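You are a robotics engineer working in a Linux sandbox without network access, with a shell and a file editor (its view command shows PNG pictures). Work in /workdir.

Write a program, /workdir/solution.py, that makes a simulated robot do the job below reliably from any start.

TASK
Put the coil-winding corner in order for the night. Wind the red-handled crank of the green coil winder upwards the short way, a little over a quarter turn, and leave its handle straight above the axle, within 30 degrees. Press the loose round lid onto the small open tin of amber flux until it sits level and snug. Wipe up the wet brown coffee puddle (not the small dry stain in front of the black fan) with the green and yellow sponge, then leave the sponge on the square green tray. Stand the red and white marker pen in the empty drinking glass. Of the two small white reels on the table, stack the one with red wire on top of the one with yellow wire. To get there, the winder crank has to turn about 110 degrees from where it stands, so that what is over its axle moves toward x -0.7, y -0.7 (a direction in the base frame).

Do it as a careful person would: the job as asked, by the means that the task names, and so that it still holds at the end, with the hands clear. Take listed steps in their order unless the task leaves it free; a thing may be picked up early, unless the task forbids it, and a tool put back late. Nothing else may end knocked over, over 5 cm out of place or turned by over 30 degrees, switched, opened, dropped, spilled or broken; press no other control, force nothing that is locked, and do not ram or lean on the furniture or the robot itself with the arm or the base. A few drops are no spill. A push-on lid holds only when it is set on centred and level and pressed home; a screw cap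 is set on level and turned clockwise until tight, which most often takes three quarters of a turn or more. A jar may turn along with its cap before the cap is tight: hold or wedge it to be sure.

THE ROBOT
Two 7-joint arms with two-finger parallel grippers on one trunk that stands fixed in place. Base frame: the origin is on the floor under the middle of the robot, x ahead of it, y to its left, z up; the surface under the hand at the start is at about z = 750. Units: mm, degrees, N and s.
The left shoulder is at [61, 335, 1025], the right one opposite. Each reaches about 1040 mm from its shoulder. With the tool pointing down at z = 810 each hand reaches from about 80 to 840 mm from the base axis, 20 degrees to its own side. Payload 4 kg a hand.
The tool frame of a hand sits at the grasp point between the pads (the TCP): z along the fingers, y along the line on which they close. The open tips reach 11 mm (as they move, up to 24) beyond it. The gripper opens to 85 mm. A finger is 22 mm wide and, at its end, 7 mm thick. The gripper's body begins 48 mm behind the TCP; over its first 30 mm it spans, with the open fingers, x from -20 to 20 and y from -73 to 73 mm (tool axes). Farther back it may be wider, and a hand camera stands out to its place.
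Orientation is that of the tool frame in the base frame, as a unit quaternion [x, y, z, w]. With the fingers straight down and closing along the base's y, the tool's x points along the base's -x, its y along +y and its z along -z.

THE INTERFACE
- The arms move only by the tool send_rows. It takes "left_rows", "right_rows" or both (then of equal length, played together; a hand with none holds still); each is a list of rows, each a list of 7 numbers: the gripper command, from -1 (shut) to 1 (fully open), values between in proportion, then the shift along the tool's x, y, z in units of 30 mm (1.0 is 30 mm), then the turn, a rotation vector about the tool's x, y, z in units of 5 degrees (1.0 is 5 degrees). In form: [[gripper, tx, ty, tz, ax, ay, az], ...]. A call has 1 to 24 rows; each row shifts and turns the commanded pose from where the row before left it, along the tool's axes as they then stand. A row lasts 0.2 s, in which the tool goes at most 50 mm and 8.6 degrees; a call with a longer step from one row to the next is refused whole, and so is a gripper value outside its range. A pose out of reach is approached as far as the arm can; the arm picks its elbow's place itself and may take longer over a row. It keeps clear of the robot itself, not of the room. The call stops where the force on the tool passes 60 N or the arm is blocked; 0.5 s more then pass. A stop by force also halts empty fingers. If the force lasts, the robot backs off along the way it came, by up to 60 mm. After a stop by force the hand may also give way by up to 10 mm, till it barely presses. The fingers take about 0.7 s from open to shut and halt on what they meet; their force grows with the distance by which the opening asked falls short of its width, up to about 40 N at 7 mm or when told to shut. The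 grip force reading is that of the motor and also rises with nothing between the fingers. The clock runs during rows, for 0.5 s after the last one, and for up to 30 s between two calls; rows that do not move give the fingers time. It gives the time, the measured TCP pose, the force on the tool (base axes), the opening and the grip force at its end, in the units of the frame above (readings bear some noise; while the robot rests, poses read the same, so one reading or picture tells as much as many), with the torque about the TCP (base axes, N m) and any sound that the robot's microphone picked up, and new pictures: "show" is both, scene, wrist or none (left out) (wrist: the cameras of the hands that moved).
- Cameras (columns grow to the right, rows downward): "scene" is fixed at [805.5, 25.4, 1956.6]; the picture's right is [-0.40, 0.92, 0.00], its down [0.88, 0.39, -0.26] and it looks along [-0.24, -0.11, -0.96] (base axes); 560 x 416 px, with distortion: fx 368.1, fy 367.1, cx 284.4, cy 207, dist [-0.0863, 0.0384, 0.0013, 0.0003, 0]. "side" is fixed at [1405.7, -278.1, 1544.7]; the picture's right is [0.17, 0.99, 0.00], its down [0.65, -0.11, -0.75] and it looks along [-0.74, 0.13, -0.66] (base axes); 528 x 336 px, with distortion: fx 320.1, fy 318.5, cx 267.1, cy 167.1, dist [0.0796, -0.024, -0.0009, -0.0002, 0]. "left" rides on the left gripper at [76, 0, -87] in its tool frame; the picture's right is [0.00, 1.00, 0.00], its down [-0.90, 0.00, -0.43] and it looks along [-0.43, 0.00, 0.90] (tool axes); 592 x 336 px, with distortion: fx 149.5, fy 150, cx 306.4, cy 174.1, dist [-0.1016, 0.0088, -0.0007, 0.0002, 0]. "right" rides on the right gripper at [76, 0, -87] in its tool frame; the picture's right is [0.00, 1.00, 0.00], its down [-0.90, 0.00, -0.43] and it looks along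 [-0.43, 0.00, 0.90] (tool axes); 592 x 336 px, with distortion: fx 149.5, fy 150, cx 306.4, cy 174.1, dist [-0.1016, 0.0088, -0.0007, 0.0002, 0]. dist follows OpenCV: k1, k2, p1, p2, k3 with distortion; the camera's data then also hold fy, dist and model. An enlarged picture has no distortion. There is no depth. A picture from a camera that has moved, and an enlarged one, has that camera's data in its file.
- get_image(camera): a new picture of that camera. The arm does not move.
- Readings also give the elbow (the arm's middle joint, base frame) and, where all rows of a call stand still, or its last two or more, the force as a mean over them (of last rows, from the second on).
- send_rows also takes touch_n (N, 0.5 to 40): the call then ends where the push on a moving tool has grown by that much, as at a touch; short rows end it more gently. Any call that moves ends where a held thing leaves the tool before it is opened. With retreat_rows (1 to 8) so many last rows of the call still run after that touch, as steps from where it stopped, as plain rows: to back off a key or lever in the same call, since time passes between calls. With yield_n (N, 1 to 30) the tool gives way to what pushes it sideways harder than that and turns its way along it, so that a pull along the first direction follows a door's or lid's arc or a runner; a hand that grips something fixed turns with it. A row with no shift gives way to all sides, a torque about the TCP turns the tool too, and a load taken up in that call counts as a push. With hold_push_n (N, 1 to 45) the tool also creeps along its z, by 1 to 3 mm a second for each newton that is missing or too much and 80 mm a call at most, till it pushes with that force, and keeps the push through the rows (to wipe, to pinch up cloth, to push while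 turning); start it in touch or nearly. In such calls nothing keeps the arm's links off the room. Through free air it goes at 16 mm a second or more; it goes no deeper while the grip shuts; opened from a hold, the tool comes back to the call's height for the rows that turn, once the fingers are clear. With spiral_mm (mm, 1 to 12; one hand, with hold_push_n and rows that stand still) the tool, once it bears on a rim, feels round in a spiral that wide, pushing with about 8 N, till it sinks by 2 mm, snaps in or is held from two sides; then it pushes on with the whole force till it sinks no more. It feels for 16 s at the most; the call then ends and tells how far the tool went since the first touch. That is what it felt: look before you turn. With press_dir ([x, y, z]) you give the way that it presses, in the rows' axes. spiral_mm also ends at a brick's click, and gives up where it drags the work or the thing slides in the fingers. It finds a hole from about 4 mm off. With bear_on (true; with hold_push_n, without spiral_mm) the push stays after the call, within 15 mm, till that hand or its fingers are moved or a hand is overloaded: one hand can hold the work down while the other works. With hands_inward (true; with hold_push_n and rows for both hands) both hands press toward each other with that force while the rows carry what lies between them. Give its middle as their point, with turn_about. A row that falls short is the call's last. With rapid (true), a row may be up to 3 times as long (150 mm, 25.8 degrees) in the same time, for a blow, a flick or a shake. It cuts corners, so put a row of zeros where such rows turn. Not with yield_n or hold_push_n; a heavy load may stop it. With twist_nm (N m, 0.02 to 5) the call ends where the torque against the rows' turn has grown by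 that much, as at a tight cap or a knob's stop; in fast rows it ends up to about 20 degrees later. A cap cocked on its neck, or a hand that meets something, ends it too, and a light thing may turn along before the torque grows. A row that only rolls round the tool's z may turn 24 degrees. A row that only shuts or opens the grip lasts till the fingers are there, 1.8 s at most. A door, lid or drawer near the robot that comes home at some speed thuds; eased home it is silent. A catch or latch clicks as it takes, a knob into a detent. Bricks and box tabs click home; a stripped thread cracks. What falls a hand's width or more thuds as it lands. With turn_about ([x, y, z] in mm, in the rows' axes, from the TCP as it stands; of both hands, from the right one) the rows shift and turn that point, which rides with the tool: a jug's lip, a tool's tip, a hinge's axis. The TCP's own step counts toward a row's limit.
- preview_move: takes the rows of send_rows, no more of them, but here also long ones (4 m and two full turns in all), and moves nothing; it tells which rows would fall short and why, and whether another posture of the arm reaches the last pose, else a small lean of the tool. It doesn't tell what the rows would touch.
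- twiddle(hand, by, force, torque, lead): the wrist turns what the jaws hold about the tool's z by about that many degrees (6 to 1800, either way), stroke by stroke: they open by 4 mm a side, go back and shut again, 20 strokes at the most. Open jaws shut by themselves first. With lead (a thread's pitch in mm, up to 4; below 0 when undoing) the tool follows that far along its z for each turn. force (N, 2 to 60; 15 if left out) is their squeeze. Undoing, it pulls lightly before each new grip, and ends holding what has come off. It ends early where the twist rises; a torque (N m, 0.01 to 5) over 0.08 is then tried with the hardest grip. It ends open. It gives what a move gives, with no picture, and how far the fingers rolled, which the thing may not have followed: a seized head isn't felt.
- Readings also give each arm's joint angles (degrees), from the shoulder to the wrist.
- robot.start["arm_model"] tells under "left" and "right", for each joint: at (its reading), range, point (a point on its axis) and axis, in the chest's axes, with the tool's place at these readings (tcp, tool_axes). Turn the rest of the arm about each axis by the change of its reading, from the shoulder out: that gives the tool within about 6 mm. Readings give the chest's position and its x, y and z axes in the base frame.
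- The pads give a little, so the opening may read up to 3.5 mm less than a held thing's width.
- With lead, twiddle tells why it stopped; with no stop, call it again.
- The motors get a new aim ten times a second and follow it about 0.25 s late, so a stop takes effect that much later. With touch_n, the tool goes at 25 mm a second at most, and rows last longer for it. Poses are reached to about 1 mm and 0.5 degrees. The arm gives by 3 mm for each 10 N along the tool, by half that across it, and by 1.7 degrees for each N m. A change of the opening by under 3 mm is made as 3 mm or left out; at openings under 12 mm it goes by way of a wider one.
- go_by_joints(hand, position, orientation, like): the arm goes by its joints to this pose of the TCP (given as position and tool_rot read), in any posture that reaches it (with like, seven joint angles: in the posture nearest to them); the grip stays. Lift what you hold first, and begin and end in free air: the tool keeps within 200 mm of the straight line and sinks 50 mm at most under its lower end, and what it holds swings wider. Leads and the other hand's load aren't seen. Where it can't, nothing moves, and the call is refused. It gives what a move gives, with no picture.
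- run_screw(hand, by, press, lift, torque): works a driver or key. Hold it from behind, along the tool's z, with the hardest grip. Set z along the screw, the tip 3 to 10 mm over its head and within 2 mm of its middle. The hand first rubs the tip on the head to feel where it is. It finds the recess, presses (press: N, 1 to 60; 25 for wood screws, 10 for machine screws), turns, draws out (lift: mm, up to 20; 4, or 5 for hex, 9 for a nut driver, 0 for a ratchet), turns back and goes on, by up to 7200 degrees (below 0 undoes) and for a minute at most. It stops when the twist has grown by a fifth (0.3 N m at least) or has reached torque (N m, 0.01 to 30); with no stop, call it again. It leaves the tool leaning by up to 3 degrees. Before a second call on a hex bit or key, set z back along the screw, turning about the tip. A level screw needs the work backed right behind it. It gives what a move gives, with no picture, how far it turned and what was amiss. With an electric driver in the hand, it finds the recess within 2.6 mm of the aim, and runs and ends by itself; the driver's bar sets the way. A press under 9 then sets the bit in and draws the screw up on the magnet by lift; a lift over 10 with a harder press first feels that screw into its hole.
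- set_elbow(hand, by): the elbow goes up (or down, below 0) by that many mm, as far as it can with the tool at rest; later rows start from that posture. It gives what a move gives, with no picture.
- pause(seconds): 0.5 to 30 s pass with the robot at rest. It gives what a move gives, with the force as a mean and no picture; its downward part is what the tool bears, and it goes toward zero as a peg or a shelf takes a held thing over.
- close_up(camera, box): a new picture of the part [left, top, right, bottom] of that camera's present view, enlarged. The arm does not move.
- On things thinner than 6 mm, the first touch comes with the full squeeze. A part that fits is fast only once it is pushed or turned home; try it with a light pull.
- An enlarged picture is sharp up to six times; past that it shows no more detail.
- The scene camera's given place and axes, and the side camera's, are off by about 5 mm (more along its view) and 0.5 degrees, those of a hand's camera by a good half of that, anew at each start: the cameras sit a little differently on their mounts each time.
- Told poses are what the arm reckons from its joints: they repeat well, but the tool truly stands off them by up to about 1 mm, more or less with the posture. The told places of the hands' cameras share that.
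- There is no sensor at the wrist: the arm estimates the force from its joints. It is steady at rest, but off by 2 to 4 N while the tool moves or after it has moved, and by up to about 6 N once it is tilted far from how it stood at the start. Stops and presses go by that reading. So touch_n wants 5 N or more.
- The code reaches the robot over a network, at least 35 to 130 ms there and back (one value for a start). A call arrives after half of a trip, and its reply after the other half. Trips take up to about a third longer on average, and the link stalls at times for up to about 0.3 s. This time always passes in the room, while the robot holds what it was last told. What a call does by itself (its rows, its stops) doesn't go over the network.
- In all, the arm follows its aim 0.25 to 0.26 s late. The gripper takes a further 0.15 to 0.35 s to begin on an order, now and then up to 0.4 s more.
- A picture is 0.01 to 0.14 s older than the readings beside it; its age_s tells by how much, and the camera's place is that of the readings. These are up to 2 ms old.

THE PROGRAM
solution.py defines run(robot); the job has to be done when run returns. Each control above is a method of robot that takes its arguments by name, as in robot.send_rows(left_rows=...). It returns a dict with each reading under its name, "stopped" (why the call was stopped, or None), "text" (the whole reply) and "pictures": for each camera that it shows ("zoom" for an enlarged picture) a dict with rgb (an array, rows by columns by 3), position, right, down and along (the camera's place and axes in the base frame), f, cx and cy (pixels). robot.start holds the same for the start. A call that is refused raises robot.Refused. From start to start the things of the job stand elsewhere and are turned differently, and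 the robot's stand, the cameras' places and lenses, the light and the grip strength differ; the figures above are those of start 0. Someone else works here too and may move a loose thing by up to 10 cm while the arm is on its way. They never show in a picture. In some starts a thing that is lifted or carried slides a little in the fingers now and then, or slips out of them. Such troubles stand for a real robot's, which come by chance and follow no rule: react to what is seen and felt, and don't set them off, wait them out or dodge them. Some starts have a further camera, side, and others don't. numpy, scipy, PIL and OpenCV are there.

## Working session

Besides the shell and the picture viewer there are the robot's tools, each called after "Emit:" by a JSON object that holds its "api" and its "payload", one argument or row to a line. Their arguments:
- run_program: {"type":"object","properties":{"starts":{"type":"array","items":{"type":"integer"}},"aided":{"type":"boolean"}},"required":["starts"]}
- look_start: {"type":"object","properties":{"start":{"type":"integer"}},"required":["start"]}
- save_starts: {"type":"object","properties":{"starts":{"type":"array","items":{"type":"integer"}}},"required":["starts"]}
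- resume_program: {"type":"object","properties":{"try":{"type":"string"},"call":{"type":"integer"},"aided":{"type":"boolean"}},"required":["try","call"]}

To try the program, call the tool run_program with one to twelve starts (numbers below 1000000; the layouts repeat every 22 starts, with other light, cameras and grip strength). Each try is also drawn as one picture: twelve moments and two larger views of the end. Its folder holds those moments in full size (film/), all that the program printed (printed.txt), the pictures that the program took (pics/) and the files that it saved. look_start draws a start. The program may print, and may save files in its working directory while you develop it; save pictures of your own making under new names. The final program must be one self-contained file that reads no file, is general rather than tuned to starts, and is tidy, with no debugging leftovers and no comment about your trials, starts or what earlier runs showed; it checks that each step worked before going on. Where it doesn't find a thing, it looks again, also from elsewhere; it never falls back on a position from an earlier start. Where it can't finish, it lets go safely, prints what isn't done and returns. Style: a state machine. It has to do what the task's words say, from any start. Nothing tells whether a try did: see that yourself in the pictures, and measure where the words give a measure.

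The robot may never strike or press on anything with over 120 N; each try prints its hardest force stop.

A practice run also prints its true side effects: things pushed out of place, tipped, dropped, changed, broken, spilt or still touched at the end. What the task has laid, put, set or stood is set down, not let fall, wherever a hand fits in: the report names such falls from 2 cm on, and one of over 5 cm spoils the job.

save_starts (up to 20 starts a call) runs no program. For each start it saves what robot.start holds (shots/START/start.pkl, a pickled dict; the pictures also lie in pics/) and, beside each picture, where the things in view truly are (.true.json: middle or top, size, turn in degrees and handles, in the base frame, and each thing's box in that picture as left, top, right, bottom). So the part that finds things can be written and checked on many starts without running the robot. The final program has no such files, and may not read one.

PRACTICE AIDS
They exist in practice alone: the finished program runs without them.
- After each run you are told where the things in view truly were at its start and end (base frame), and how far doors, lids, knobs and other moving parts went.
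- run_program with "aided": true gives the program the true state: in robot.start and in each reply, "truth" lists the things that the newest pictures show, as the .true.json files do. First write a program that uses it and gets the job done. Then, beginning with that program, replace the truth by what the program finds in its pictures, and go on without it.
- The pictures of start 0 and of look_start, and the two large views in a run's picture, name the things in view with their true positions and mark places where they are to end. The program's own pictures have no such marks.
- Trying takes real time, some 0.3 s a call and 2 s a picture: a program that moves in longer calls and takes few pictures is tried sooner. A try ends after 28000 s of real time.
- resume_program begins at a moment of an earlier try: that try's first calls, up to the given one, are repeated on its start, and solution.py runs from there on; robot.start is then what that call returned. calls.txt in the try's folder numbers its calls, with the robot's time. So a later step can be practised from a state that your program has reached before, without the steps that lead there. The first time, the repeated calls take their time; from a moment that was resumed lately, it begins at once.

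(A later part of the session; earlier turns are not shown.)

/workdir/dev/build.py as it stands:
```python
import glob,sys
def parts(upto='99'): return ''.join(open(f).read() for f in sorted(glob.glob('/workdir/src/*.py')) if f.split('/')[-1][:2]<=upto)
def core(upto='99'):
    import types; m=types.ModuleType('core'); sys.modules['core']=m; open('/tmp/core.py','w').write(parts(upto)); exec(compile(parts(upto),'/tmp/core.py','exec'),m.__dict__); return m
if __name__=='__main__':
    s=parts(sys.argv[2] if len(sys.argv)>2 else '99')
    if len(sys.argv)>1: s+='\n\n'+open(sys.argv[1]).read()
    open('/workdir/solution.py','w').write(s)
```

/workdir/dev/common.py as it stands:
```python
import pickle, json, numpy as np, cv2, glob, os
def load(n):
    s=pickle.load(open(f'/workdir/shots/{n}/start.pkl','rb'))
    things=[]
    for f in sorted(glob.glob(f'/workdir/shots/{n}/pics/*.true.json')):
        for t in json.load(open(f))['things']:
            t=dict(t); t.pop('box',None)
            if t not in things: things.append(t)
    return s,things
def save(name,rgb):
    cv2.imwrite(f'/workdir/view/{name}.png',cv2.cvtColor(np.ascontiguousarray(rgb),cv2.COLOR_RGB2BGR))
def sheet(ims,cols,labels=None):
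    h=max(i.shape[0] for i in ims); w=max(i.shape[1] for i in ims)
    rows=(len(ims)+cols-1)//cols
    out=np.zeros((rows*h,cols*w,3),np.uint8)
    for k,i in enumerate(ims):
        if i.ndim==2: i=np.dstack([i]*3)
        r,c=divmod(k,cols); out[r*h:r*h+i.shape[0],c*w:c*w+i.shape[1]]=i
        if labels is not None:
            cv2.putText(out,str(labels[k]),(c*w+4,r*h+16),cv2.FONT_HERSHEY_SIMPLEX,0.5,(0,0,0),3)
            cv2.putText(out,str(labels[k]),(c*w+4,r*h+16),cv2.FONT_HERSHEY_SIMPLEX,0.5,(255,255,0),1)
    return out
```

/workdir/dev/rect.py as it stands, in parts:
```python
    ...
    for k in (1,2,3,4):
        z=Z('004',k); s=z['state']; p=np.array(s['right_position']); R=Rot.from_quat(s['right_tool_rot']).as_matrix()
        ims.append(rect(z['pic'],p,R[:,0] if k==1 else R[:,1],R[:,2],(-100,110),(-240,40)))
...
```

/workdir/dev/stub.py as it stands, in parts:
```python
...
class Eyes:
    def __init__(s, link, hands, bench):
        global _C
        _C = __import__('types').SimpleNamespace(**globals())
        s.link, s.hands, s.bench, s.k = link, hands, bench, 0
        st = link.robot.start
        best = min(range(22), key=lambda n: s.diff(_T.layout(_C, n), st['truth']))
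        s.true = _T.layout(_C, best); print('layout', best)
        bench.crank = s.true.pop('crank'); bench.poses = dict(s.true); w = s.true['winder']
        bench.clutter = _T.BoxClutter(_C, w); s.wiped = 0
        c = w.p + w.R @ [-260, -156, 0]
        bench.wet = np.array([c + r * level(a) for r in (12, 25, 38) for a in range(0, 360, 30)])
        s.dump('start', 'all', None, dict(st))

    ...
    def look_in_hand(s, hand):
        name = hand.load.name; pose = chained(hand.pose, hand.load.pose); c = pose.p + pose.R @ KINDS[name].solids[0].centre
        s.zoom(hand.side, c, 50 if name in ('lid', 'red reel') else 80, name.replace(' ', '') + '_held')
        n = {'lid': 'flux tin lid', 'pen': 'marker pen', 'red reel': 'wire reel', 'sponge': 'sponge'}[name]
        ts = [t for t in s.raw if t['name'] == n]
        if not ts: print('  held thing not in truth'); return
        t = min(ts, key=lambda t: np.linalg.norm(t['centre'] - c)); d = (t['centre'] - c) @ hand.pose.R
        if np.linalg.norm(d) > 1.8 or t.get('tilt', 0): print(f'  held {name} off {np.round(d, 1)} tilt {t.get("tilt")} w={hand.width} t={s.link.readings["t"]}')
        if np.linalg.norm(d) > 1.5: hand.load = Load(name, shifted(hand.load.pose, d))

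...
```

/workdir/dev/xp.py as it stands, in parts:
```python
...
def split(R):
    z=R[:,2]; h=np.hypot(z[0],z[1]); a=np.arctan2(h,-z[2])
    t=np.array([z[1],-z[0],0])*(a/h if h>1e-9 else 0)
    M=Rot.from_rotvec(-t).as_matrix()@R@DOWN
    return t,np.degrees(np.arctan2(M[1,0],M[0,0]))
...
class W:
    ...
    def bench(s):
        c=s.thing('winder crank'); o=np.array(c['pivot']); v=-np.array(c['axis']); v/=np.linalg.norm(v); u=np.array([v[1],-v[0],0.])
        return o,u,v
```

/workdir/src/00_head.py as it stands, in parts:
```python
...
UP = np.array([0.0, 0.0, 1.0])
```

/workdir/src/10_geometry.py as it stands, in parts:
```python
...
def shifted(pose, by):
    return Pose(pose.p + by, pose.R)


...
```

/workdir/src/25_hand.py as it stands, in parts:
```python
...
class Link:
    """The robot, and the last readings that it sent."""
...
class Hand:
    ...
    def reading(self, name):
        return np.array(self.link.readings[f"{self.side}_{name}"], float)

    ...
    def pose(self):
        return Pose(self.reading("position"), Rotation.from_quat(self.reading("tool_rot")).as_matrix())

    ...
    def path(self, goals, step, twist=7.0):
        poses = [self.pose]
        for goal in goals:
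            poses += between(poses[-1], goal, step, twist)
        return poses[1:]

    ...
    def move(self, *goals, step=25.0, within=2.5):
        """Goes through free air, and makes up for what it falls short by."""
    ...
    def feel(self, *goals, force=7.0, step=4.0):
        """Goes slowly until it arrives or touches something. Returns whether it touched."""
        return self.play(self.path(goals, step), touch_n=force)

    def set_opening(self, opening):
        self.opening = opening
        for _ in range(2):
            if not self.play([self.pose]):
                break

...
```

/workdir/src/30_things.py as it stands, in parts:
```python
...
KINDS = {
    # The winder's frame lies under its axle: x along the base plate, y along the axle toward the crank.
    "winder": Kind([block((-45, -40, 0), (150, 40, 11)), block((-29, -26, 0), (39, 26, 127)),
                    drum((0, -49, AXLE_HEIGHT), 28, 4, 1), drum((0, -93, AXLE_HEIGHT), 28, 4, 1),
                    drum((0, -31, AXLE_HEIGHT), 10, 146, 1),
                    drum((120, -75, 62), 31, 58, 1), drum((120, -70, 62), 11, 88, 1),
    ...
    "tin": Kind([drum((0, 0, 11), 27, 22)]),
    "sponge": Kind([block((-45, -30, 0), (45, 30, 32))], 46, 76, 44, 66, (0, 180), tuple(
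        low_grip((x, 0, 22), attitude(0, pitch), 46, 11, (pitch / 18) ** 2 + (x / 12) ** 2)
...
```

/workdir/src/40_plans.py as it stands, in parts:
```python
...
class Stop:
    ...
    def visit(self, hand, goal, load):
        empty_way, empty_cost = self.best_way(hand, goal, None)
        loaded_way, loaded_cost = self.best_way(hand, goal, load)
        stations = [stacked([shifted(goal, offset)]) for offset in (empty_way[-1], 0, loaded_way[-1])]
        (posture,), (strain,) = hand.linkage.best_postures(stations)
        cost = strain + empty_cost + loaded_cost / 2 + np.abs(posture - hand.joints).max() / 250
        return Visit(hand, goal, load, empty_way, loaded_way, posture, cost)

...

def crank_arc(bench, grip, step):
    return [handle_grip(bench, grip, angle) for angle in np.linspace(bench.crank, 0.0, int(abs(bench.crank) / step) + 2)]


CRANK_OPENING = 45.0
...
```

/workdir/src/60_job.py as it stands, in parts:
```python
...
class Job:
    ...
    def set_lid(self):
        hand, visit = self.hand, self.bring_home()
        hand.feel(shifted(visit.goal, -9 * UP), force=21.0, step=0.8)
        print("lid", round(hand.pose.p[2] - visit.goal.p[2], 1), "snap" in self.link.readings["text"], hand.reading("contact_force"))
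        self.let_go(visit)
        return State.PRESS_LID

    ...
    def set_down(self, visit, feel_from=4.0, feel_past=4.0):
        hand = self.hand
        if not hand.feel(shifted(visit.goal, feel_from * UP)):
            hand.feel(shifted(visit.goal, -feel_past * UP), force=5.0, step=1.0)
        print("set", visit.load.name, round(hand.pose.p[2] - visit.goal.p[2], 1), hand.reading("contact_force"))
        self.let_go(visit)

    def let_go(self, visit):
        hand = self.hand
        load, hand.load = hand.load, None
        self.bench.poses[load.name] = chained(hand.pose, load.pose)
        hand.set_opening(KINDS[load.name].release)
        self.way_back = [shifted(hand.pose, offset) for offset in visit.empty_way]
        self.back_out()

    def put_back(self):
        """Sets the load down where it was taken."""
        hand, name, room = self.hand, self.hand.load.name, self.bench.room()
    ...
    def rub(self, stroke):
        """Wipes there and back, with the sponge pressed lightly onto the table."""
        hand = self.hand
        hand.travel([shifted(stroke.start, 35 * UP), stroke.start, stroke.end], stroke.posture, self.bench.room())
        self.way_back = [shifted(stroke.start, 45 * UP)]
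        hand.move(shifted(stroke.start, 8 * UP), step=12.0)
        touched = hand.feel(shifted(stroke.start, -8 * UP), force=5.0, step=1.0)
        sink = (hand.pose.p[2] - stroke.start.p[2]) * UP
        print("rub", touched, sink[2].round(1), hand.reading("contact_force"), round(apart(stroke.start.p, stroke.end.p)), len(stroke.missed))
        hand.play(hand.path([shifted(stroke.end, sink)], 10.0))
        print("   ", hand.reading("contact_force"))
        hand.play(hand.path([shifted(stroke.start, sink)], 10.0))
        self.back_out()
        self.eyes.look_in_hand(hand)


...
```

Emit:
{"api": "run_program", "payload": {
  "starts": [0],
  "aided": true
}}

```text
start 0: the program ran to its end; ended at 220 s after 208 calls; force stops 0; side effects: sponge tipped; picture: runs/008_start0/film.png
truly, at the start (base frame, mm): winder crank middle [525.0, 261.0, 839.0], turned to 70.0 degrees (shut 0.0, open 360.0); flux tin middle [451.0, -140.0, 761.0], turned -33.0 degrees; sponge middle [601.0, 54.0, 766.0]; pin tray middle [676.0, -225.0, 760.0], turned -116.0 degrees; marker pen middle [890.0, -480.0, 759.0], turned 2.0 degrees; rinsing glass middle [758.0, -380.0, 796.0], turned 26.0 degrees; wire reel middle [310.0, 38.0, 768.0], turned -20.0 degrees; wire reel middle [397.0, 218.0, 768.0], turned 58.0 degrees; counter reset button middle [505.0, 265.0, 876.0], slid to -0.0 (shut 0.0, open 2.0); copper wire spool middle [638.0, 296.0, 812.0], turned to 0.0 degrees (shut 0.0, open 360.0); fan rotor middle [733.0, 111.0, 842.0], turned to 0.0 degrees (shut 0.0, open 360.0); flux tin lid middle [537.0, -169.0, 754.0], turned -45.0 degrees; fume fan switch middle [698.0, 76.0, 780.0], turned to 8.0 degrees (shut 8.0, open -8.0); fume fan middle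 [725.0, 103.0, 829.0], turned -45.0 degrees
truly, at the end (base frame, mm): winder crank middle [516.0, 252.0, 862.0], turned to 171.8 degrees (shut 0.0, open 360.0); flux tin middle [451.0, -140.0, 761.0], turned -33.0 degrees; sponge middle [745.0, -359.0, 810.0]; pin tray middle [676.0, -225.0, 760.0], turned -116.0 degrees; marker pen middle [756.0, -381.0, 830.0], turned 98.0 degrees; rinsing glass middle [745.0, -360.0, 796.0], turned 20.0 degrees; wire reel middle [398.0, 217.0, 804.0], turned -10.0 degrees; wire reel middle [397.0, 218.0, 768.0], turned 58.0 degrees; counter reset button middle [505.0, 265.0, 876.0], slid to -0.0 (shut 0.0, open 2.0); alcohol dispenser middle [580.0, 467.0, 793.0], turned -45.0 degrees
truly, parts that move: winder crank turns from 0 (shut) to 360 (open) degrees: 70 at the start, 70 to 171.8 on the way, 171.8 at the end; counter reset button slides from 0 (shut) to 2 (open) mm: -0 at the start, -0 to -0 on the way, -0 at the end; copper wire spool turns from 0 (shut) to 360 (open) degrees: 0 at the start, 0 to 23.4 on the way, 23.4 at the end; fan rotor turns from 0 (shut) to 360 (open) degrees: 0 at the start, 0 to 0 on the way, 0 at the end; fume fan switch turns from 8 (shut) to -8 (open) degrees: 8 at the start, 8 to 8 on the way, 8 at the end; soldering station heater switch turns from 8 (shut) to -8 (open) degrees: 8 at the start, 8 to 8 on the way, 8 at the end; soldering station power switch turns from 8 (shut) to -8 (open) degrees: 8 at the start, 8 to 8 on the way, 8 at the end; heat dial turns from -120 (shut) to 120 (open) degrees: -60 at the start, -60 to -60 on the way, -60 at the end
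layout 0
[8] TURN_CRANK
[36] TAKE_LID
  swing right 3s
lid -4.7 False [-2.2  0.7 12.7]
[69] TAKE_SPONGE
  held sponge off [ 0.6 -0.9  7. ] tilt None w=45.6 t=81.7
rub False -5.9 [-1.5  0.2  7.2] 152 2
    [-4.8 -2.3  6.6]
rub True -2.5 [-0.3  0.   4.5] 136 0
    [-2.3  1.9  4.3]
[119] TAKE_SPONGE
set sponge -3.2 [0.2 0.5 5.1]
[134] TAKE_PEN
  MOVED sponge by [  74. -131.   21.] t=139.4 hands [843, 298]
  held pen off [-0.7  1.7  0.6] tilt 1 w=16.8 t=148.5
  held pen off [ 2.  -0.6 -0.5] tilt 90 w=16.8 t=158.1
set pen 0.1 [-1.7 -1.3  0. ]
  MOVED sponge by [  70. -134.  -27.] t=175.3 hands [843, 179]
  MOVED glass by [-13.  20.   0.] t=175.3 hands [1032, 183]
[175] TAKE_REEL
  MOVED red reel by [42. 33.  0.] t=186.8 hands [589, 68]
set red reel 0.7 [0.7 0.5 2.5]
[213] REVIEW
```

View /workdir/runs/008_start0/film.png

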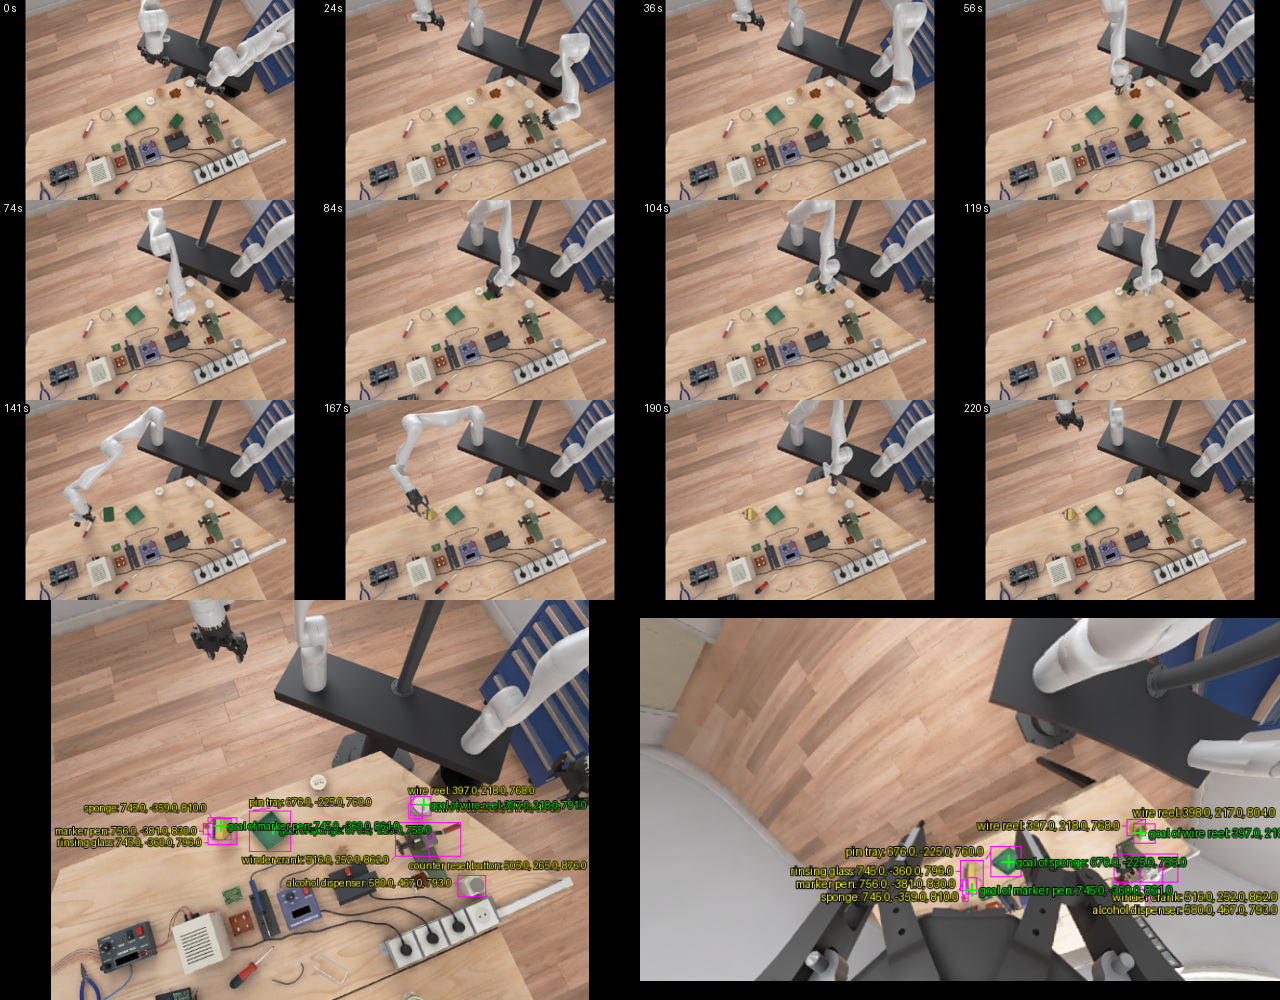

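```bash
cd /workdir/dev; ls ../runs/008_start0/*.pkl | xargs -n1 basename | tr '\n' ' '; cat > zs.py <<'EOF'
import sys
from common import *
d=sorted(glob.glob('/workdir/runs/*'))[-1] if sys.argv[1]=='-' else glob.glob('/workdir/runs/'+sys.argv[1]+'*')[0]
fs=sorted(glob.glob(d+'/z*.pkl'))
if len(sys.argv)>3: fs=[f for f in fs if any(k in os.path.basename(f) for k in sys.argv[3:])]
sc=float(os.environ.get('S',0.6))
save('z',sheet([cv2.resize(pickle.load(open(f,'rb'))['pic']['rgb'],None,fx=sc,fy=sc,interpolation=cv2.INTER_AREA) for f in fs],int(sys.argv[2]),[os.path.basename(f)[:-4] for f in fs]))
EOF
python3 zs.py - 4 sponge_held lid_held puddle tin. z024 z023 z039 z040 z038 z037; sed -n 95,135p ../runs/008_start0/calls.txt | cut -c1-150
```

```text
z001_start.pkl z002_survey.pkl z003_survey.pkl z004_survey.pkl z005_survey.pkl z006_survey.pkl z007_winder_wide.pkl z008_winder.pkl z009_winder_wide.pkl z010_winder.pkl z011_winder_wide.pkl z012_winder.pkl z013_lid_wide.pkl z014_lid.pkl z015_lid_wide.pkl z016_lid.pkl z017_lid_held.pkl z018_tin_wide.pkl z019_tin.pkl z020_lid_held.pkl z021_tin_wide.pkl z022_tin.pkl z023_lid_wide.pkl z024_lid.pkl z025_sponge_wide.pkl z026_sponge.pkl z027_sponge_wide.pkl z028_sponge.pkl z029_sponge_held.pkl z030_puddle.pkl z031_sponge_held.pkl z032_sponge_held.pkl z033_puddle.pkl z034_tray_wide.pkl z035_tray.pkl z036_sponge_held.pkl z037_tray_wide.pkl z038_tray.pkl z039_sponge_wide.pkl z040_sponge.pkl z041_pen_wide.pkl z042_pen.pkl z043_pen_wide.pkl z044_pen.pkl z045_pen_held.pkl z046_glass_wide.pkl z047_glass.pkl z048_pen_held.pkl z049_glass_wide.pkl z050_glass.pkl z051_glass_wide.pkl z052_glass.pkl z053_yellowreel_wide.pkl z054_yellowreel.pkl z055_redreel_wide.pkl z056_redreel.pkl z057_redreel_wide.pkl z058_redreel.pkl z059_redreel_wide.pkl z060_redreel.pkl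 z061_redreel_wide.pkl z062_redreel.pkl z063_redreel_wide.pkl z064_redreel.pkl z065_redreel_held.pkl z066_yellowreel_wide.pkl z067_yellowreel.pkl z068_redreel_held.pkl z069_yellowreel_wide.pkl z070_yellowreel.pkl z071_redreel_wide.pkl z072_redreel.pkl z073_survey.pkl z074_survey.pkl z075_survey.pkl z076_survey.pkl z077_survey.pkl 95 117.1 s close_up
96 117.4 s preview_move
97 119.4 s send_rows
98 119.4 s close_up
99 119.6 s preview_move
100 122.4 s send_rows
101 122.5 s close_up
102 122.5 s close_up
103 122.7 s preview_move
104 124.0 s send_rows
105 124.1 s close_up
106 124.2 s close_up
107 124.3 s close_up
108 125.9 s send_rows
109 127.0 s send_rows
110 129.4 s send_rows
111 130.6 s send_rows
112 132.7 s send_rows
113 133.1 s preview_move
114 134.0 s send_rows
115 134.2 s close_up
116 134.3 s close_up
117 135.9 s send_rows
118 136.1 s preview_move
119 139.4 s send_rows
120 139.5 s close_up
121 139.6 s close_up
122 141.2 s send_rows
123 141.2 s close_up
124 141.3 s close_up
125 142.1 s send_rows
126 142.9 s send_rows
127 145.4 s send_rows
128 146.7 s send_rows
129 148.5 s send_rows
130 148.6 s close_up
131 148.7 s preview_move
132 154.1 s send_rows
133 155.1 s send_rows
134 155.2 s close_up
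135 155.2 s close_up
```

View /workdir/view/z.png

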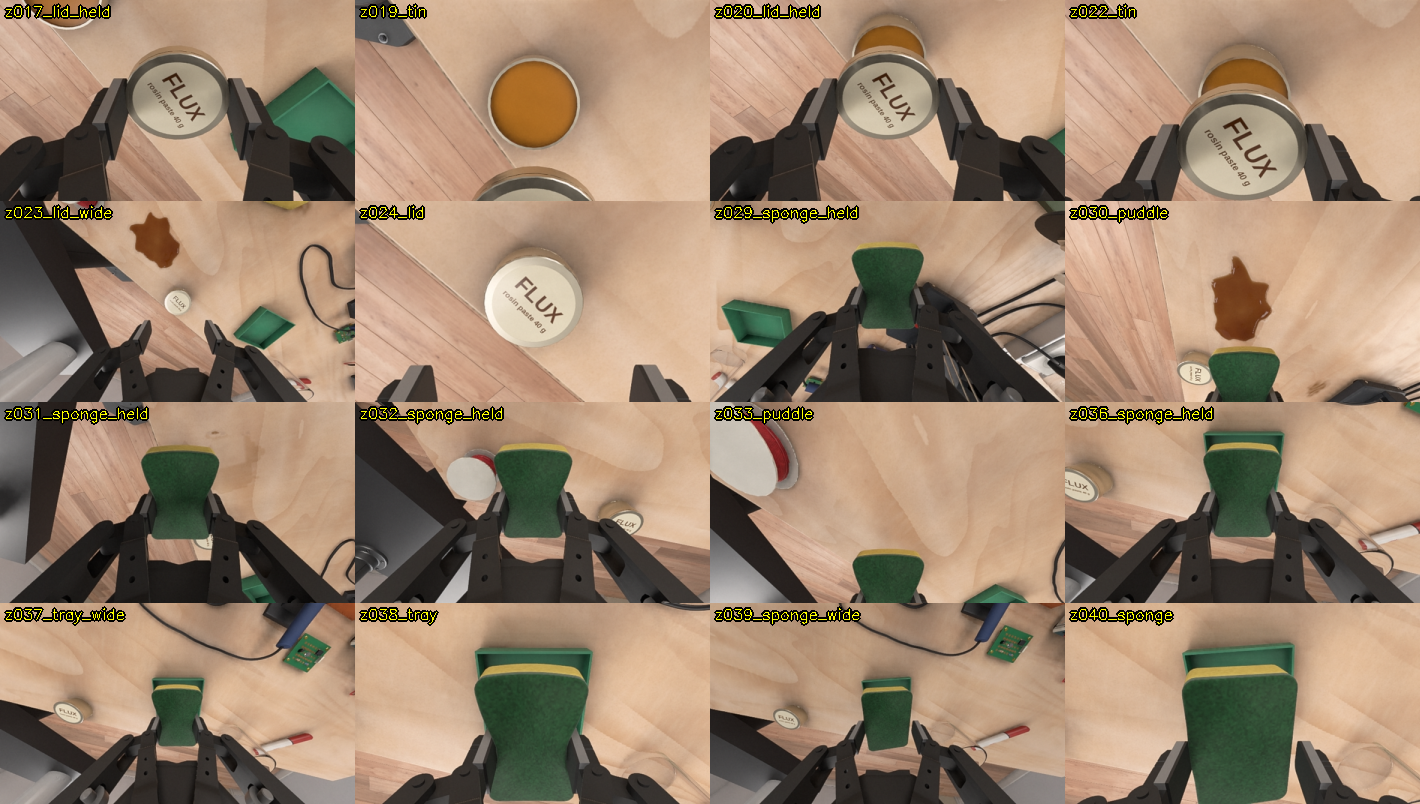

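```bash
cd /workdir; python3 - <<'EOF'
import pickle
for k in ('024_lid','029_sponge_held','028_sponge','040_sponge'):
    z=pickle.load(open(f'/workdir/runs/008_start0/z{k}.pkl','rb')); st=z['state']
    print(k,st['right_position'],st['right_grip_width'],st['right_finger_force'],[t for t in z['truth'] if t['name'] in (('flux tin lid',) if 'lid' in k else ('sponge',))])
p='/workdir/src/60_job.py'; s=open(p).read()
s=s.replace('''        hand.set_opening(KINDS[load.name].release)
''','''        hand.set_opening(KINDS[load.name].release)
        if load.name == "sponge":
            # The tray's wall leaves the fingers little room; above it they can let the sponge spring back fully.
            hand.move(shifted(hand.pose, 8 * UP))
            hand.set_opening(85.0)
''')
s=s.replace('''        hand.feel(shifted(visit.goal, -9 * UP), force=21.0, step=0.8)
        print("lid", round(hand.pose.p[2] - visit.goal.p[2], 1), "snap" in self.link.readings["text"], hand.reading("contact_force"))
''','''        hand.feel(shifted(visit.goal, 4 * UP))
        hand.feel(shifted(visit.goal, -12 * UP), force=21.0, step=0.8)
        log("lid", round(hand.pose.p[2] - visit.goal.p[2], 1), "snap" in self.link.readings["text"], hand.reading("contact_force"))
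''').replace('print("set"','log("set"').replace('print("rub"','log("rub"').replace('print("   "','log("   "')
open(p,'w').write(s)
p='/workdir/src/30_things.py'; s=open(p).read()
s=s.replace("46, 76, 44, 66,","46, 80, 44, 72,")
open(p,'w').write(s)
p='/workdir/src/40_plans.py'; s=open(p).read()
s=s.replace('''np.linspace(bench.crank, 0.0, int(abs(bench.crank) / step) + 2)]''','''angles]''').replace('''def crank_arc(bench, grip, step):
''','''def crank_arc(bench, grip, step):
    """The way to the top, and a little beyond it, as the handle lags behind the fingers."""
    angles = np.linspace(bench.crank, -4.0 * np.sign(bench.crank), int(abs(bench.crank) / step) + 2)
''')
open(p,'w').write(s)
p='/workdir/dev/stub.py'; s=open(p).read()
s=s.replace("print(f","log(f").replace("print('  held","log('  held").replace("print('layout'","log('layout'")
s+='''
def log(*a): print(*a, file=open('log.txt', 'a'))
_call = Link.call
def _c(self, control, **k):
    r = _call(self, control, **k)
    heard = [l for l in r['text'].split('\\n') if 'heard' in l]
    if heard or (r.get('stopped') and 'as much as was asked' not in r['stopped']): log('   !', r.get('t'), heard, (r.get('stopped') or '')[:90])
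    return r
Link.call = _c
'''
open(p,'w').write(s)
EOF
cd dev; python3 build.py stub.py
```

```text
024_lid [451.7, -140.1, 866.1] 73.9 0.0 [{'name': 'flux tin lid', 'centre': [452.0, -140.0, 772.0], 'size': [58.0, 58.0, 9.0], 'yaw': -48.0, 'tilt': 0, 'foot_top_z': [768.0, 777.0]}]
029_sponge_held [600.9, 53.9, 839.3] 45.6 5.3 [{'name': 'sponge', 'centre': [600.0, 53.0, 816.0], 'corners': [[649.0, 75.0, 803.0], [564.0, 93.0, 804.0], [551.0, 32.0, 804.0], [636.0, 13.0, 804.0]], 'top_z': 835.0}]
028_sponge [600.4, 53.4, 820.6] 77.3 0.1 [{'name': 'sponge', 'centre': [601.0, 54.0, 766.0], 'corners': [[651.0, 74.0, 753.0], [564.0, 93.0, 753.0], [551.0, 34.0, 767.0], [638.0, 15.0, 779.0]], 'top_z': 782.0}]
040_sponge [676.9, -226.0, 870.8] 65.5 0.1 [{'name': 'sponge', 'centre': [675.0, -225.0, 837.0], 'corners': [[725.0, -202.0, 844.0], [669.0, -170.0, 829.0], [625.0, -248.0, 829.0], [680.0, -280.0, 845.0]], 'top_z': 857.0}]
```

Emit:
{"api": "run_program", "payload": {
  "starts": [8,12,16,2,5,1],
  "aided": true
}}

```text
start 8: the program ran to its end; ended at 377 s after 539 calls; force stops 0; side effects: wire reel red tipped; wire reel red is still touched; picture: runs/009_start8/film.png
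truly, at the start (base frame, mm): winder crank middle [561.0, 226.0, 839.0], turned to 70.0 degrees (shut 0.0, open 360.0); flux tin middle [488.0, -184.0, 761.0], turned 45.0 degrees; sponge middle [594.0, -45.0, 766.0]; pin tray middle [754.0, -230.0, 760.0], turned -134.0 degrees; marker pen middle [776.0, -409.0, 759.0], turned 120.0 degrees; rinsing glass middle [644.0, -323.0, 796.0], turned 102.0 degrees; wire reel middle [625.0, 180.0, 768.0], turned 12.0 degrees; wire reel middle [319.0, 2.0, 768.0], turned -150.0 degrees; counter reset button middle [541.0, 230.0, 876.0], slid to -0.0 (shut 0.0, open 2.0); flux tin lid middle [573.0, -205.0, 754.0], turned -45.0 degrees
truly, at the end (base frame, mm): winder crank middle [558.0, 223.0, 857.0], turned to 132.7 degrees (shut 0.0, open 360.0); flux tin middle [487.0, -183.0, 761.0], turned 44.0 degrees; sponge middle [754.0, -230.0, 768.0]; pin tray middle [755.0, -230.0, 760.0], turned -134.0 degrees; marker pen middle [644.0, -323.0, 829.0], turned 77.0 degrees; rinsing glass middle [644.0, -323.0, 796.0], turned 102.0 degrees; wire reel middle [344.0, -464.0, 1152.0], turned 88.0 degrees; wire reel middle [319.0, 2.0, 768.0], turned -150.0 degrees; counter reset button middle [541.0, 230.0, 876.0], slid to -0.0 (shut 0.0, open 2.0)
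truly, parts that move: winder crank turns from 0 (shut) to 360 (open) degrees: 70 at the start, 69.9 to 185.2 on the way, 132.7 at the end; counter reset button slides from 0 (shut) to 2 (open) mm: -0 at the start, -0 to -0 on the way, -0 at the end; copper wire spool turns from 0 (shut) to 360 (open) degrees: 0 at the start, 0 to 27.3 on the way, 27.3 at the end; fan rotor turns from 0 (shut) to 360 (open) degrees: 0 at the start, 0 to 0 on the way, 0 at the end; soldering station heater switch turns from 8 (shut) to -8 (open) degrees: 8 at the start, 8 to 8 on the way, 8 at the end; heat dial turns from -120 (shut) to 120 (open) degrees: -60 at the start, -60 to -60 on the way, -60 at the end; soldering station power switch turns from 8 (shut) to -8 (open) degrees: 8 at the start, 8 to 8 on the way, 8 at the end; fume fan switch turns from 8 (shut) to -8 (open) degrees: 8 at the start, 8 to 8 on the way, 8 at the end
: go_by_joints was refused: it found no way there; nothing moved
REVIEW: go_by_joints was refused: it found no way there; nothing moved
RECOVER: go_by_joints was refused: it found no way there; nothing moved
REVIEW: go_by_joints was refused: it found no way there; nothing moved
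RECOVER: go_by_joints was refused: it found no way there; nothing moved
REVIEW: go_by_joints was refused: it found no way there; nothing moved
RECOVER: go_by_joints was refused: it found no way there; nothing moved
REVIEW: go_by_joints was refused: it found no way there; nothing moved
RECOVER: go_by_joints was refused: it found no way there; nothing moved
REVIEW: go_by_joints was refused: it found no way there; nothing moved
RECOVER: go_by_joints was refused: it found no way there; nothing moved
REVIEW: go_by_joints was refused: it found no way there; nothing moved
RECOVER: go_by_joints was refused: it found no way there; nothing moved
REVIEW: go_by_joints was refused: it found no way there; nothing moved
RECOVER: go_by_joints was refused: it found no way there; nothing moved
REVIEW: go_by_joints was refused: it found no way there; nothing moved
RECOVER: go_by_joints was refused: it found no way there; nothing moved
REVIEW: go_by_joints was refused: it found no way there; nothing moved
RECOVER: go_by_joints was refused: it found no way there; nothing moved
REVIEW: go_by_joints was refused: it found no way there; nothing moved
RECOVER: go_by_joints was refused: it found no way there; nothing moved
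REVIEW: go_by_joints was refused: it found no way there; nothing moved
RECOVER: go_by_joints was refused: it found no way there; nothing moved
REVIEW: go_by_joints was refused: it found no way there; nothing moved
RECOVER: go_by_joints was refused: it found no way there; nothing moved
REVIEW: go_by_joints was refused: it found no way there; nothing moved
RECOVER: go_by_joints was refused: it found no way there; nothing moved
REVIEW: go_by_joints was refused: it found no way there; nothing moved
RECOVER: go_by_joints was refused: it found no way there; nothing moved
REVIEW: go_by_joints was refused: it found no way there; nothing moved
RECOVER: go_by_joints was refused: it found no way there; nothing moved
REVIEW: go_by_joints was refused: it found no way there; nothing moved
RECOVER: go_by_joints was refused: it found no way there; nothing moved
REVIEW: go_by_joints was refused: it found no way there; nothing moved
RECOVER: there is no clear way for the right hand
Not done: stack the reels

start 12: the program ran to its end; ended at 262 s after 218 calls; force stops 0; side effects: wire reel red tipped; picture: runs/009_start12/film.png
truly, at the start (base frame, mm): winder crank middle [606.0, 363.0, 839.0], turned to 70.0 degrees (shut 0.0, open 360.0); flux tin middle [411.0, 78.0, 761.0], turned -92.0 degrees; sponge middle [456.0, 184.0, 766.0]; pin tray middle [314.0, -104.0, 760.0], turned 94.0 degrees; marker pen middle [384.0, -403.0, 759.0], turned -17.0 degrees; rinsing glass middle [404.0, -275.0, 796.0], turned -14.0 degrees; wire reel middle [617.0, 311.0, 768.0], turned 162.0 degrees; wire reel middle [303.0, 373.0, 768.0], turned -139.0 degrees; heat dial middle [605.0, -92.0, 834.0], turned to -60.0 degrees (shut -120.0, open 120.0); soldering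 station heater switch middle [603.0, -38.0, 829.0], turned to 8.0 degrees (shut 8.0, open -8.0); counter reset button middle [595.0, 380.0, 876.0], slid to -0.0 (shut 0.0, open 2.0); soldering station power switch middle [576.0, -42.0, 786.0], turned to 8.0 degrees (shut 8.0, open -8.0); soldering iron cord middle [511.0, -75.0, 757.0]; soldering iron middle [604.0, -195.0, 790.0], turned -90.0 degrees; soldering station middle [634.0, -75.0, 787.0], turned -90.0 degrees; fan rotor middle [646.0, 110.0, 842.0], turned to 0.0 degrees (shut 0.0, open 360.0)
truly, at the end (base frame, mm): winder crank middle [604.0, 363.0, 854.0], turned to 122.1 degrees (shut 0.0, open 360.0); flux tin middle [412.0, 78.0, 761.0], turned -92.0 degrees; sponge middle [314.0, -104.0, 768.0]; pin tray middle [314.0, -104.0, 760.0], turned 94.0 degrees; marker pen middle [405.0, -276.0, 829.0], turned 82.0 degrees; rinsing glass middle [404.0, -275.0, 796.0], turned -14.0 degrees; wire reel middle [302.0, 378.0, 815.0], turned 160.0 degrees; wire reel middle [303.0, 373.0, 768.0], turned -139.0 degrees; counter reset button middle [595.0, 380.0, 876.0], slid to -0.0 (shut 0.0, open 2.0); arm switch middle [535.0, -578.0, 800.0], turned to 8.0 degrees (shut 8.0, open -8.0); volts dial middle [556.0, -394.0, 805.0], turned to 0.0 degrees (shut -120.0, open 120.0); auto switch middle [535.0, -612.0, 800.0], turned to 8.0 degrees (shut 8.0, open -8.0); power lead middle [568.0, -501.0, 786.0]; power lead middle [570.0, -512.0, 788.0]; banana plug middle [548.0, -437.0, 770.0], turned -90.0 degrees; banana plug middle [548.0, -418.0, 770.0], turned -90.0 degrees
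truly, parts that move: winder crank turns from 0 (shut) to 360 (open) degrees: 70 at the start, 69.9 to 181.1 on the way, 122.1 at the end; heat dial turns from -120 (shut) to 120 (open) degrees: -60 at the start, -60 to -60 on the way, -60 at the end; soldering station heater switch turns from 8 (shut) to -8 (open) degrees: 8 at the start, 8 to 8 on the way, 8 at the end; counter reset button slides from 0 (shut) to 2 (open) mm: -0 at the start, -0 to -0 on the way, -0 at the end; soldering station power switch turns from 8 (shut) to -8 (open) degrees: 8 at the start, 8 to 8 on the way, 8 at the end; fan rotor turns from 0 (shut) to 360 (open) degrees: 0 at the start, 0 to 0 on the way, 0 at the end; volts dial turns from -120 (shut) to 120 (open) degrees: 0 at the start, 0 to 0 on the way, 0 at the end; arm switch turns from 8 (shut) to -8 (open) degrees: 8 at the start, 8 to 8 on the way, 8 at the end

start 16: the program ran to its end; ended at 468 s after 361 calls; force stops 0; side effects: none; picture: runs/009_start16/film.png
truly, at the start (base frame, mm): winder crank middle [806.0, 163.0, 839.0], turned to 70.0 degrees (shut 0.0, open 360.0); flux tin middle [649.0, -134.0, 761.0], turned 94.0 degrees; sponge middle [656.0, -19.0, 766.0]; pin tray middle [559.0, -284.0, 760.0], turned -115.0 degrees; marker pen middle [576.0, -566.0, 759.0], turned 46.0 degrees; rinsing glass middle [529.0, -418.0, 796.0], turned -25.0 degrees; wire reel middle [828.0, 90.0, 768.0], turned 121.0 degrees; wire reel middle [847.0, 337.0, 768.0], turned -173.0 degrees; flux tin lid middle [510.0, -150.0, 754.0], turned -90.0 degrees
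truly, at the end (base frame, mm): winder crank middle [806.0, 163.0, 839.0], turned to 70.0 degrees (shut 0.0, open 360.0); flux tin middle [649.0, -134.0, 761.0], turned 94.0 degrees; sponge middle [558.0, -283.0, 768.0]; pin tray middle [559.0, -283.0, 760.0], turned -114.0 degrees; marker pen middle [530.0, -419.0, 829.0], turned -90.0 degrees; rinsing glass middle [529.0, -418.0, 796.0], turned -25.0 degrees; wire reel middle [828.0, 90.0, 768.0], turned 121.0 degrees; wire reel middle [847.0, 337.0, 768.0], turned -173.0 degrees
truly, parts that move: winder crank turns from 0 (shut) to 360 (open) degrees: 70 at the start, 70 to 70 on the way, 70 at the end; counter reset button slides from 0 (shut) to 2 (open) mm: -0 at the start, -0 to -0 on the way, -0 at the end; copper wire spool turns from 0 (shut) to 360 (open) degrees: 0 at the start, 0 to 0 on the way, 0 at the end; fan rotor turns from 0 (shut) to 360 (open) degrees: 0 at the start, 0 to 0 on the way, 0 at the end; soldering station heater switch turns from 8 (shut) to -8 (open) degrees: 8 at the start, 8 to 8 on the way, 8 at the end; soldering station power switch turns from 8 (shut) to -8 (open) degrees: 8 at the start, 8 to 8 on the way, 8 at the end; heat dial turns from -120 (shut) to 120 (open) degrees: -60 at the start, -60 to -60 on the way, -60 at the end; fume fan switch turns from 8 (shut) to -8 (open) degrees: 8 at the start, 8 to 8 on the way, 8 at the end
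TURN_CRANK: no hand can get at the crank
TURN_CRANK: no hand can get at the crank
TURN_CRANK: no hand can get at the crank
TURN_CRANK: no hand can get at the crank
TURN_CRANK: no hand can get at the crank
TURN_CRANK: no hand can get at the crank
TAKE_REEL: there is no clear way for the left hand
TAKE_REEL: there is no clear way for the left hand
TAKE_REEL: there is no clear way for the left hand
TAKE_REEL: there is no clear way for the left hand
TAKE_REEL: there is no clear way for the left hand
TAKE_REEL: there is no clear way for the left hand
Not done: wind the crank up
Not done: stack the reels

start 2: the program ran to its end; ended at 237 s after 207 calls; force stops 0; side effects: none; picture: runs/009_start2/film.png
truly, at the start (base frame, mm): winder crank middle [561.0, 296.0, 839.0], turned to 70.0 degrees (shut 0.0, open 360.0); flux tin middle [706.0, -292.0, 761.0], turned 162.0 degrees; sponge middle [587.0, 49.0, 766.0]; pin tray middle [730.0, -153.0, 760.0], turned -159.0 degrees; marker pen middle [885.0, -460.0, 759.0], turned 60.0 degrees; rinsing glass middle [878.0, -301.0, 796.0], turned -110.0 degrees; wire reel middle [395.0, 93.0, 768.0], turned -73.0 degrees; wire reel middle [496.0, 207.0, 768.0], turned 123.0 degrees; counter reset button middle [541.0, 301.0, 876.0], slid to -0.0 (shut 0.0, open 2.0); flux tin lid middle [573.0, -134.0, 754.0], turned -45.0 degrees; copper wire spool middle [673.0, 331.0, 812.0], turned to 0.0 degrees (shut 0.0, open 360.0); fan rotor middle [768.0, 146.0, 842.0], turned to 0.0 degrees (shut 0.0, open 360.0); fume fan switch middle [734.0, 112.0, 780.0], turned to 8.0 degrees (shut 8.0, open -8.0); fume fan middle [760.0, 138.0, 829.0], turned -45.0 degrees
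truly, at the end (base frame, mm): winder crank middle [548.0, 284.0, 862.0], turned to 184.4 degrees (shut 0.0, open 360.0); flux tin middle [706.0, -292.0, 761.0], turned 162.0 degrees; sponge middle [731.0, -154.0, 768.0]; pin tray middle [731.0, -154.0, 760.0], turned -159.0 degrees; marker pen middle [877.0, -300.0, 829.0], turned -69.0 degrees; rinsing glass middle [878.0, -301.0, 796.0], turned -110.0 degrees; wire reel middle [495.0, 206.0, 804.0], turned -33.0 degrees; wire reel middle [496.0, 207.0, 768.0], turned 123.0 degrees; counter reset button middle [541.0, 301.0, 876.0], slid to -0.0 (shut 0.0, open 2.0)
truly, parts that move: winder crank turns from 0 (shut) to 360 (open) degrees: 70 at the start, 69.9 to 184.4 on the way, 184.4 at the end; counter reset button slides from 0 (shut) to 2 (open) mm: -0 at the start, -0 to -0 on the way, -0 at the end; copper wire spool turns from 0 (shut) to 360 (open) degrees: 0 at the start, 0 to 27.3 on the way, 27.3 at the end; fan rotor turns from 0 (shut) to 360 (open) degrees: 0 at the start, 0 to 0 on the way, 0 at the end; fume fan switch turns from 8 (shut) to -8 (open) degrees: 8 at the start, 8 to 8 on the way, 8 at the end; soldering station heater switch turns from 8 (shut) to -8 (open) degrees: 8 at the start, 8 to 8 on the way, 8 at the end; heat dial turns from -120 (shut) to 120 (open) degrees: -60 at the start, -60 to -60 on the way, -60 at the end; soldering station power switch turns from 8 (shut) to -8 (open) degrees: 8 at the start, 8 to 8 on the way, 8 at the end

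start 5: the program ran to its end; ended at 272 s after 264 calls; force stops 0; side effects: none; picture: runs/009_start5/film.png
truly, at the start (base frame, mm): winder crank middle [606.0, -187.0, 839.0], turned to 70.0 degrees (shut 0.0, open 360.0); flux tin middle [438.0, -500.0, 761.0], turned 41.0 degrees; sponge middle [490.0, -392.0, 766.0]; pin tray middle [385.0, -630.0, 760.0], turned -90.0 degrees; marker pen middle [334.0, -1024.0, 759.0], turned 149.0 degrees; rinsing glass middle [409.0, -844.0, 796.0], turned 114.0 degrees; wire reel middle [503.0, -224.0, 768.0], turned -24.0 degrees; wire reel middle [388.0, -162.0, 768.0], turned -12.0 degrees; counter reset button middle [595.0, -170.0, 876.0], slid to -0.0 (shut 0.0, open 2.0); fan rotor middle [646.0, -440.0, 842.0], turned to 0.0 degrees (shut 0.0, open 360.0); soldering station heater switch middle [603.0, -588.0, 829.0], turned to 8.0 degrees (shut 8.0, open -8.0); heat dial middle [605.0, -642.0, 834.0], turned to -60.0 degrees (shut -120.0, open 120.0); fume fan switch middle [598.0, -440.0, 780.0], turned to 8.0 degrees (shut 8.0, open -8.0); flux tin lid middle [310.0, -500.0, 754.0], turned -90.0 degrees; fume fan middle [635.0, -440.0, 829.0], turned -90.0 degrees; soldering iron cord middle [511.0, -625.0, 757.0]
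truly, at the end (base frame, mm): winder crank middle [591.0, -187.0, 862.0], turned to 176.7 degrees (shut 0.0, open 360.0); flux tin middle [440.0, -500.0, 761.0], turned 41.0 degrees; sponge middle [386.0, -631.0, 768.0]; pin tray middle [385.0, -631.0, 760.0], turned -90.0 degrees; marker pen middle [410.0, -844.0, 829.0], turned -6.0 degrees; rinsing glass middle [409.0, -844.0, 796.0], turned 114.0 degrees; wire reel middle [388.0, -162.0, 804.0], turned 25.0 degrees; wire reel middle [388.0, -162.0, 768.0], turned -12.0 degrees; flux tin lid middle [440.0, -500.0, 771.0], turned -67.0 degrees; soldering station heater switch middle [603.0, -588.0, 829.0], turned to 8.0 degrees (shut 8.0, open -8.0); fan rotor middle [646.0, -440.0, 842.0], turned to 0.0 degrees (shut 0.0, open 360.0)
truly, parts that move: winder crank turns from 0 (shut) to 360 (open) degrees: 70 at the start, 69.9 to 176.7 on the way, 176.7 at the end; counter reset button slides from 0 (shut) to 2 (open) mm: -0 at the start, -0 to -0 on the way, -0 at the end; fan rotor turns from 0 (shut) to 360 (open) degrees: 0 at the start, 0 to 0 on the way, 0 at the end; soldering station heater switch turns from 8 (shut) to -8 (open) degrees: 8 at the start, 8 to 8 on the way, 8 at the end; heat dial turns from -120 (shut) to 120 (open) degrees: -60 at the start, -60 to -60 on the way, -60 at the end; fume fan switch turns from 8 (shut) to -8 (open) degrees: 8 at the start, 8 to 8 on the way, 8 at the end; copper wire spool turns from 0 (shut) to 360 (open) degrees: 0 at the start, 0 to 25.4 on the way, 25.4 at the end; soldering station power switch turns from 8 (shut) to -8 (open) degrees: 8 at the start, 8 to 8 on the way, 8 at the end
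SET_LID: the lid slipped out of the fingers
TAKE_REEL: the red reel slipped out of the fingers

start 1: the program crashed; ended at 269 s after 219 calls; force stops 0; side effects: none; picture: runs/009_start1/film.png
truly, at the start (base frame, mm): winder crank middle [490.0, 297.0, 839.0], turned to 70.0 degrees (shut 0.0, open 360.0); flux tin middle [461.0, -63.0, 761.0], turned -138.0 degrees; sponge middle [533.0, 34.0, 766.0]; pin tray middle [652.0, -179.0, 760.0], turned -2.0 degrees; marker pen middle [844.0, -389.0, 759.0], turned -3.0 degrees; rinsing glass middle [769.0, -252.0, 796.0], turned 132.0 degrees; wire reel middle [485.0, 188.0, 768.0], turned 30.0 degrees; wire reel middle [422.0, 424.0, 768.0], turned -100.0 degrees; counter reset button middle [470.0, 301.0, 876.0], slid to -0.0 (shut 0.0, open 2.0); copper wire spool middle [602.0, 331.0, 812.0], turned to 0.0 degrees (shut 0.0, open 360.0); fan rotor middle [697.0, 146.0, 842.0], turned to 0.0 degrees (shut 0.0, open 360.0); flux tin lid middle [502.0, -134.0, 754.0], turned -45.0 degrees; alcohol dispenser middle [544.0, 502.0, 793.0], turned -45.0 degrees; fume fan cord middle [663.0, 348.0, 762.0]; fume fan middle [689.0, 138.0, 829.0], turned -45.0 degrees; fume fan switch middle [663.0, 112.0, 780.0], turned to 8.0 degrees (shut 8.0, open -8.0)
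truly, at the end (base frame, mm): winder crank middle [479.0, 286.0, 862.0], turned to 178.0 degrees (shut 0.0, open 360.0); flux tin middle [462.0, -63.0, 761.0], turned -139.0 degrees; sponge middle [652.0, -178.0, 768.0]; pin tray middle [652.0, -178.0, 760.0], turned -2.0 degrees; marker pen middle [769.0, -253.0, 829.0], turned 67.0 degrees; rinsing glass middle [769.0, -252.0, 796.0], turned 132.0 degrees; wire reel middle [500.0, 209.0, 768.0], turned 53.0 degrees; wire reel middle [422.0, 424.0, 768.0], turned -100.0 degrees; counter reset button middle [470.0, 301.0, 876.0], slid to -0.0 (shut 0.0, open 2.0); alcohol dispenser middle [544.0, 502.0, 793.0], turned -45.0 degrees; copper wire spool middle [602.0, 331.0, 812.0], turned to 25.6 degrees (shut 0.0, open 360.0); fume fan cord middle [663.0, 348.0, 762.0]; fume fan plug middle [685.0, 500.0, 795.0], turned -45.0 degrees; soldering station plug middle [750.0, 435.0, 795.0], turned -45.0 degrees; soldering station cord middle [747.0, 253.0, 761.0]; fume fan middle [689.0, 138.0, 829.0], turned -45.0 degrees
truly, parts that move: winder crank turns from 0 (shut) to 360 (open) degrees: 70 at the start, 70 to 178 on the way, 178 at the end; counter reset button slides from 0 (shut) to 2 (open) mm: -0 at the start, -0 to -0 on the way, -0 at the end; copper wire spool turns from 0 (shut) to 360 (open) degrees: 0 at the start, 0 to 25.6 on the way, 25.6 at the end; fan rotor turns from 0 (shut) to 360 (open) degrees: 0 at the start, 0 to 0 on the way, 0 at the end; fume fan switch turns from 8 (shut) to -8 (open) degrees: 8 at the start, 8 to 8 on the way, 8 at the end; soldering station heater switch turns from 8 (shut) to -8 (open) degrees: 8 at the start, 8 to 8 on the way, 8 at the end; soldering station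 power switch turns from 8 (shut) to -8 (open) degrees: 8 at the start, 8 to 8 on the way, 8 at the end; heat dial turns from -120 (shut) to 120 (open) degrees: -60 at the start, -60 to -60 on the way, -60 at the end
TAKE_PEN: the pen slipped out of the fingers
STACK_REEL: there is no clear way for the left hand
RECOVER: the red reel slipped out of the fingers
Traceback (most recent call last):
  File "solution.py", line 1181, in run
    Job(robot).run()
    ~~~~~~~~~~~~~~^^
  File "solution.py", line 912, in run
    state = getattr(self, state.name.lower())()
  File "solution.py", line 1025, in take_reel
    self.inspect("red reel")
    ~~~~~~~~~~~~^^^^^^^^^^^^
  File "solution.py", line 1079, in inspect
    hand = self.go_and_see(name, self.bench.landmarks(name), hands or self.hands, attitudes)
                                 ~~~~~~~~~~~~~~~~~~~~^^^^^^
  File "solution.py", line 572, in landmarks
    points = placed(self.poses[name], KINDS[name].points)
                    ~~~~~~~~~~^^^^^^
KeyError: 'red reel'
```

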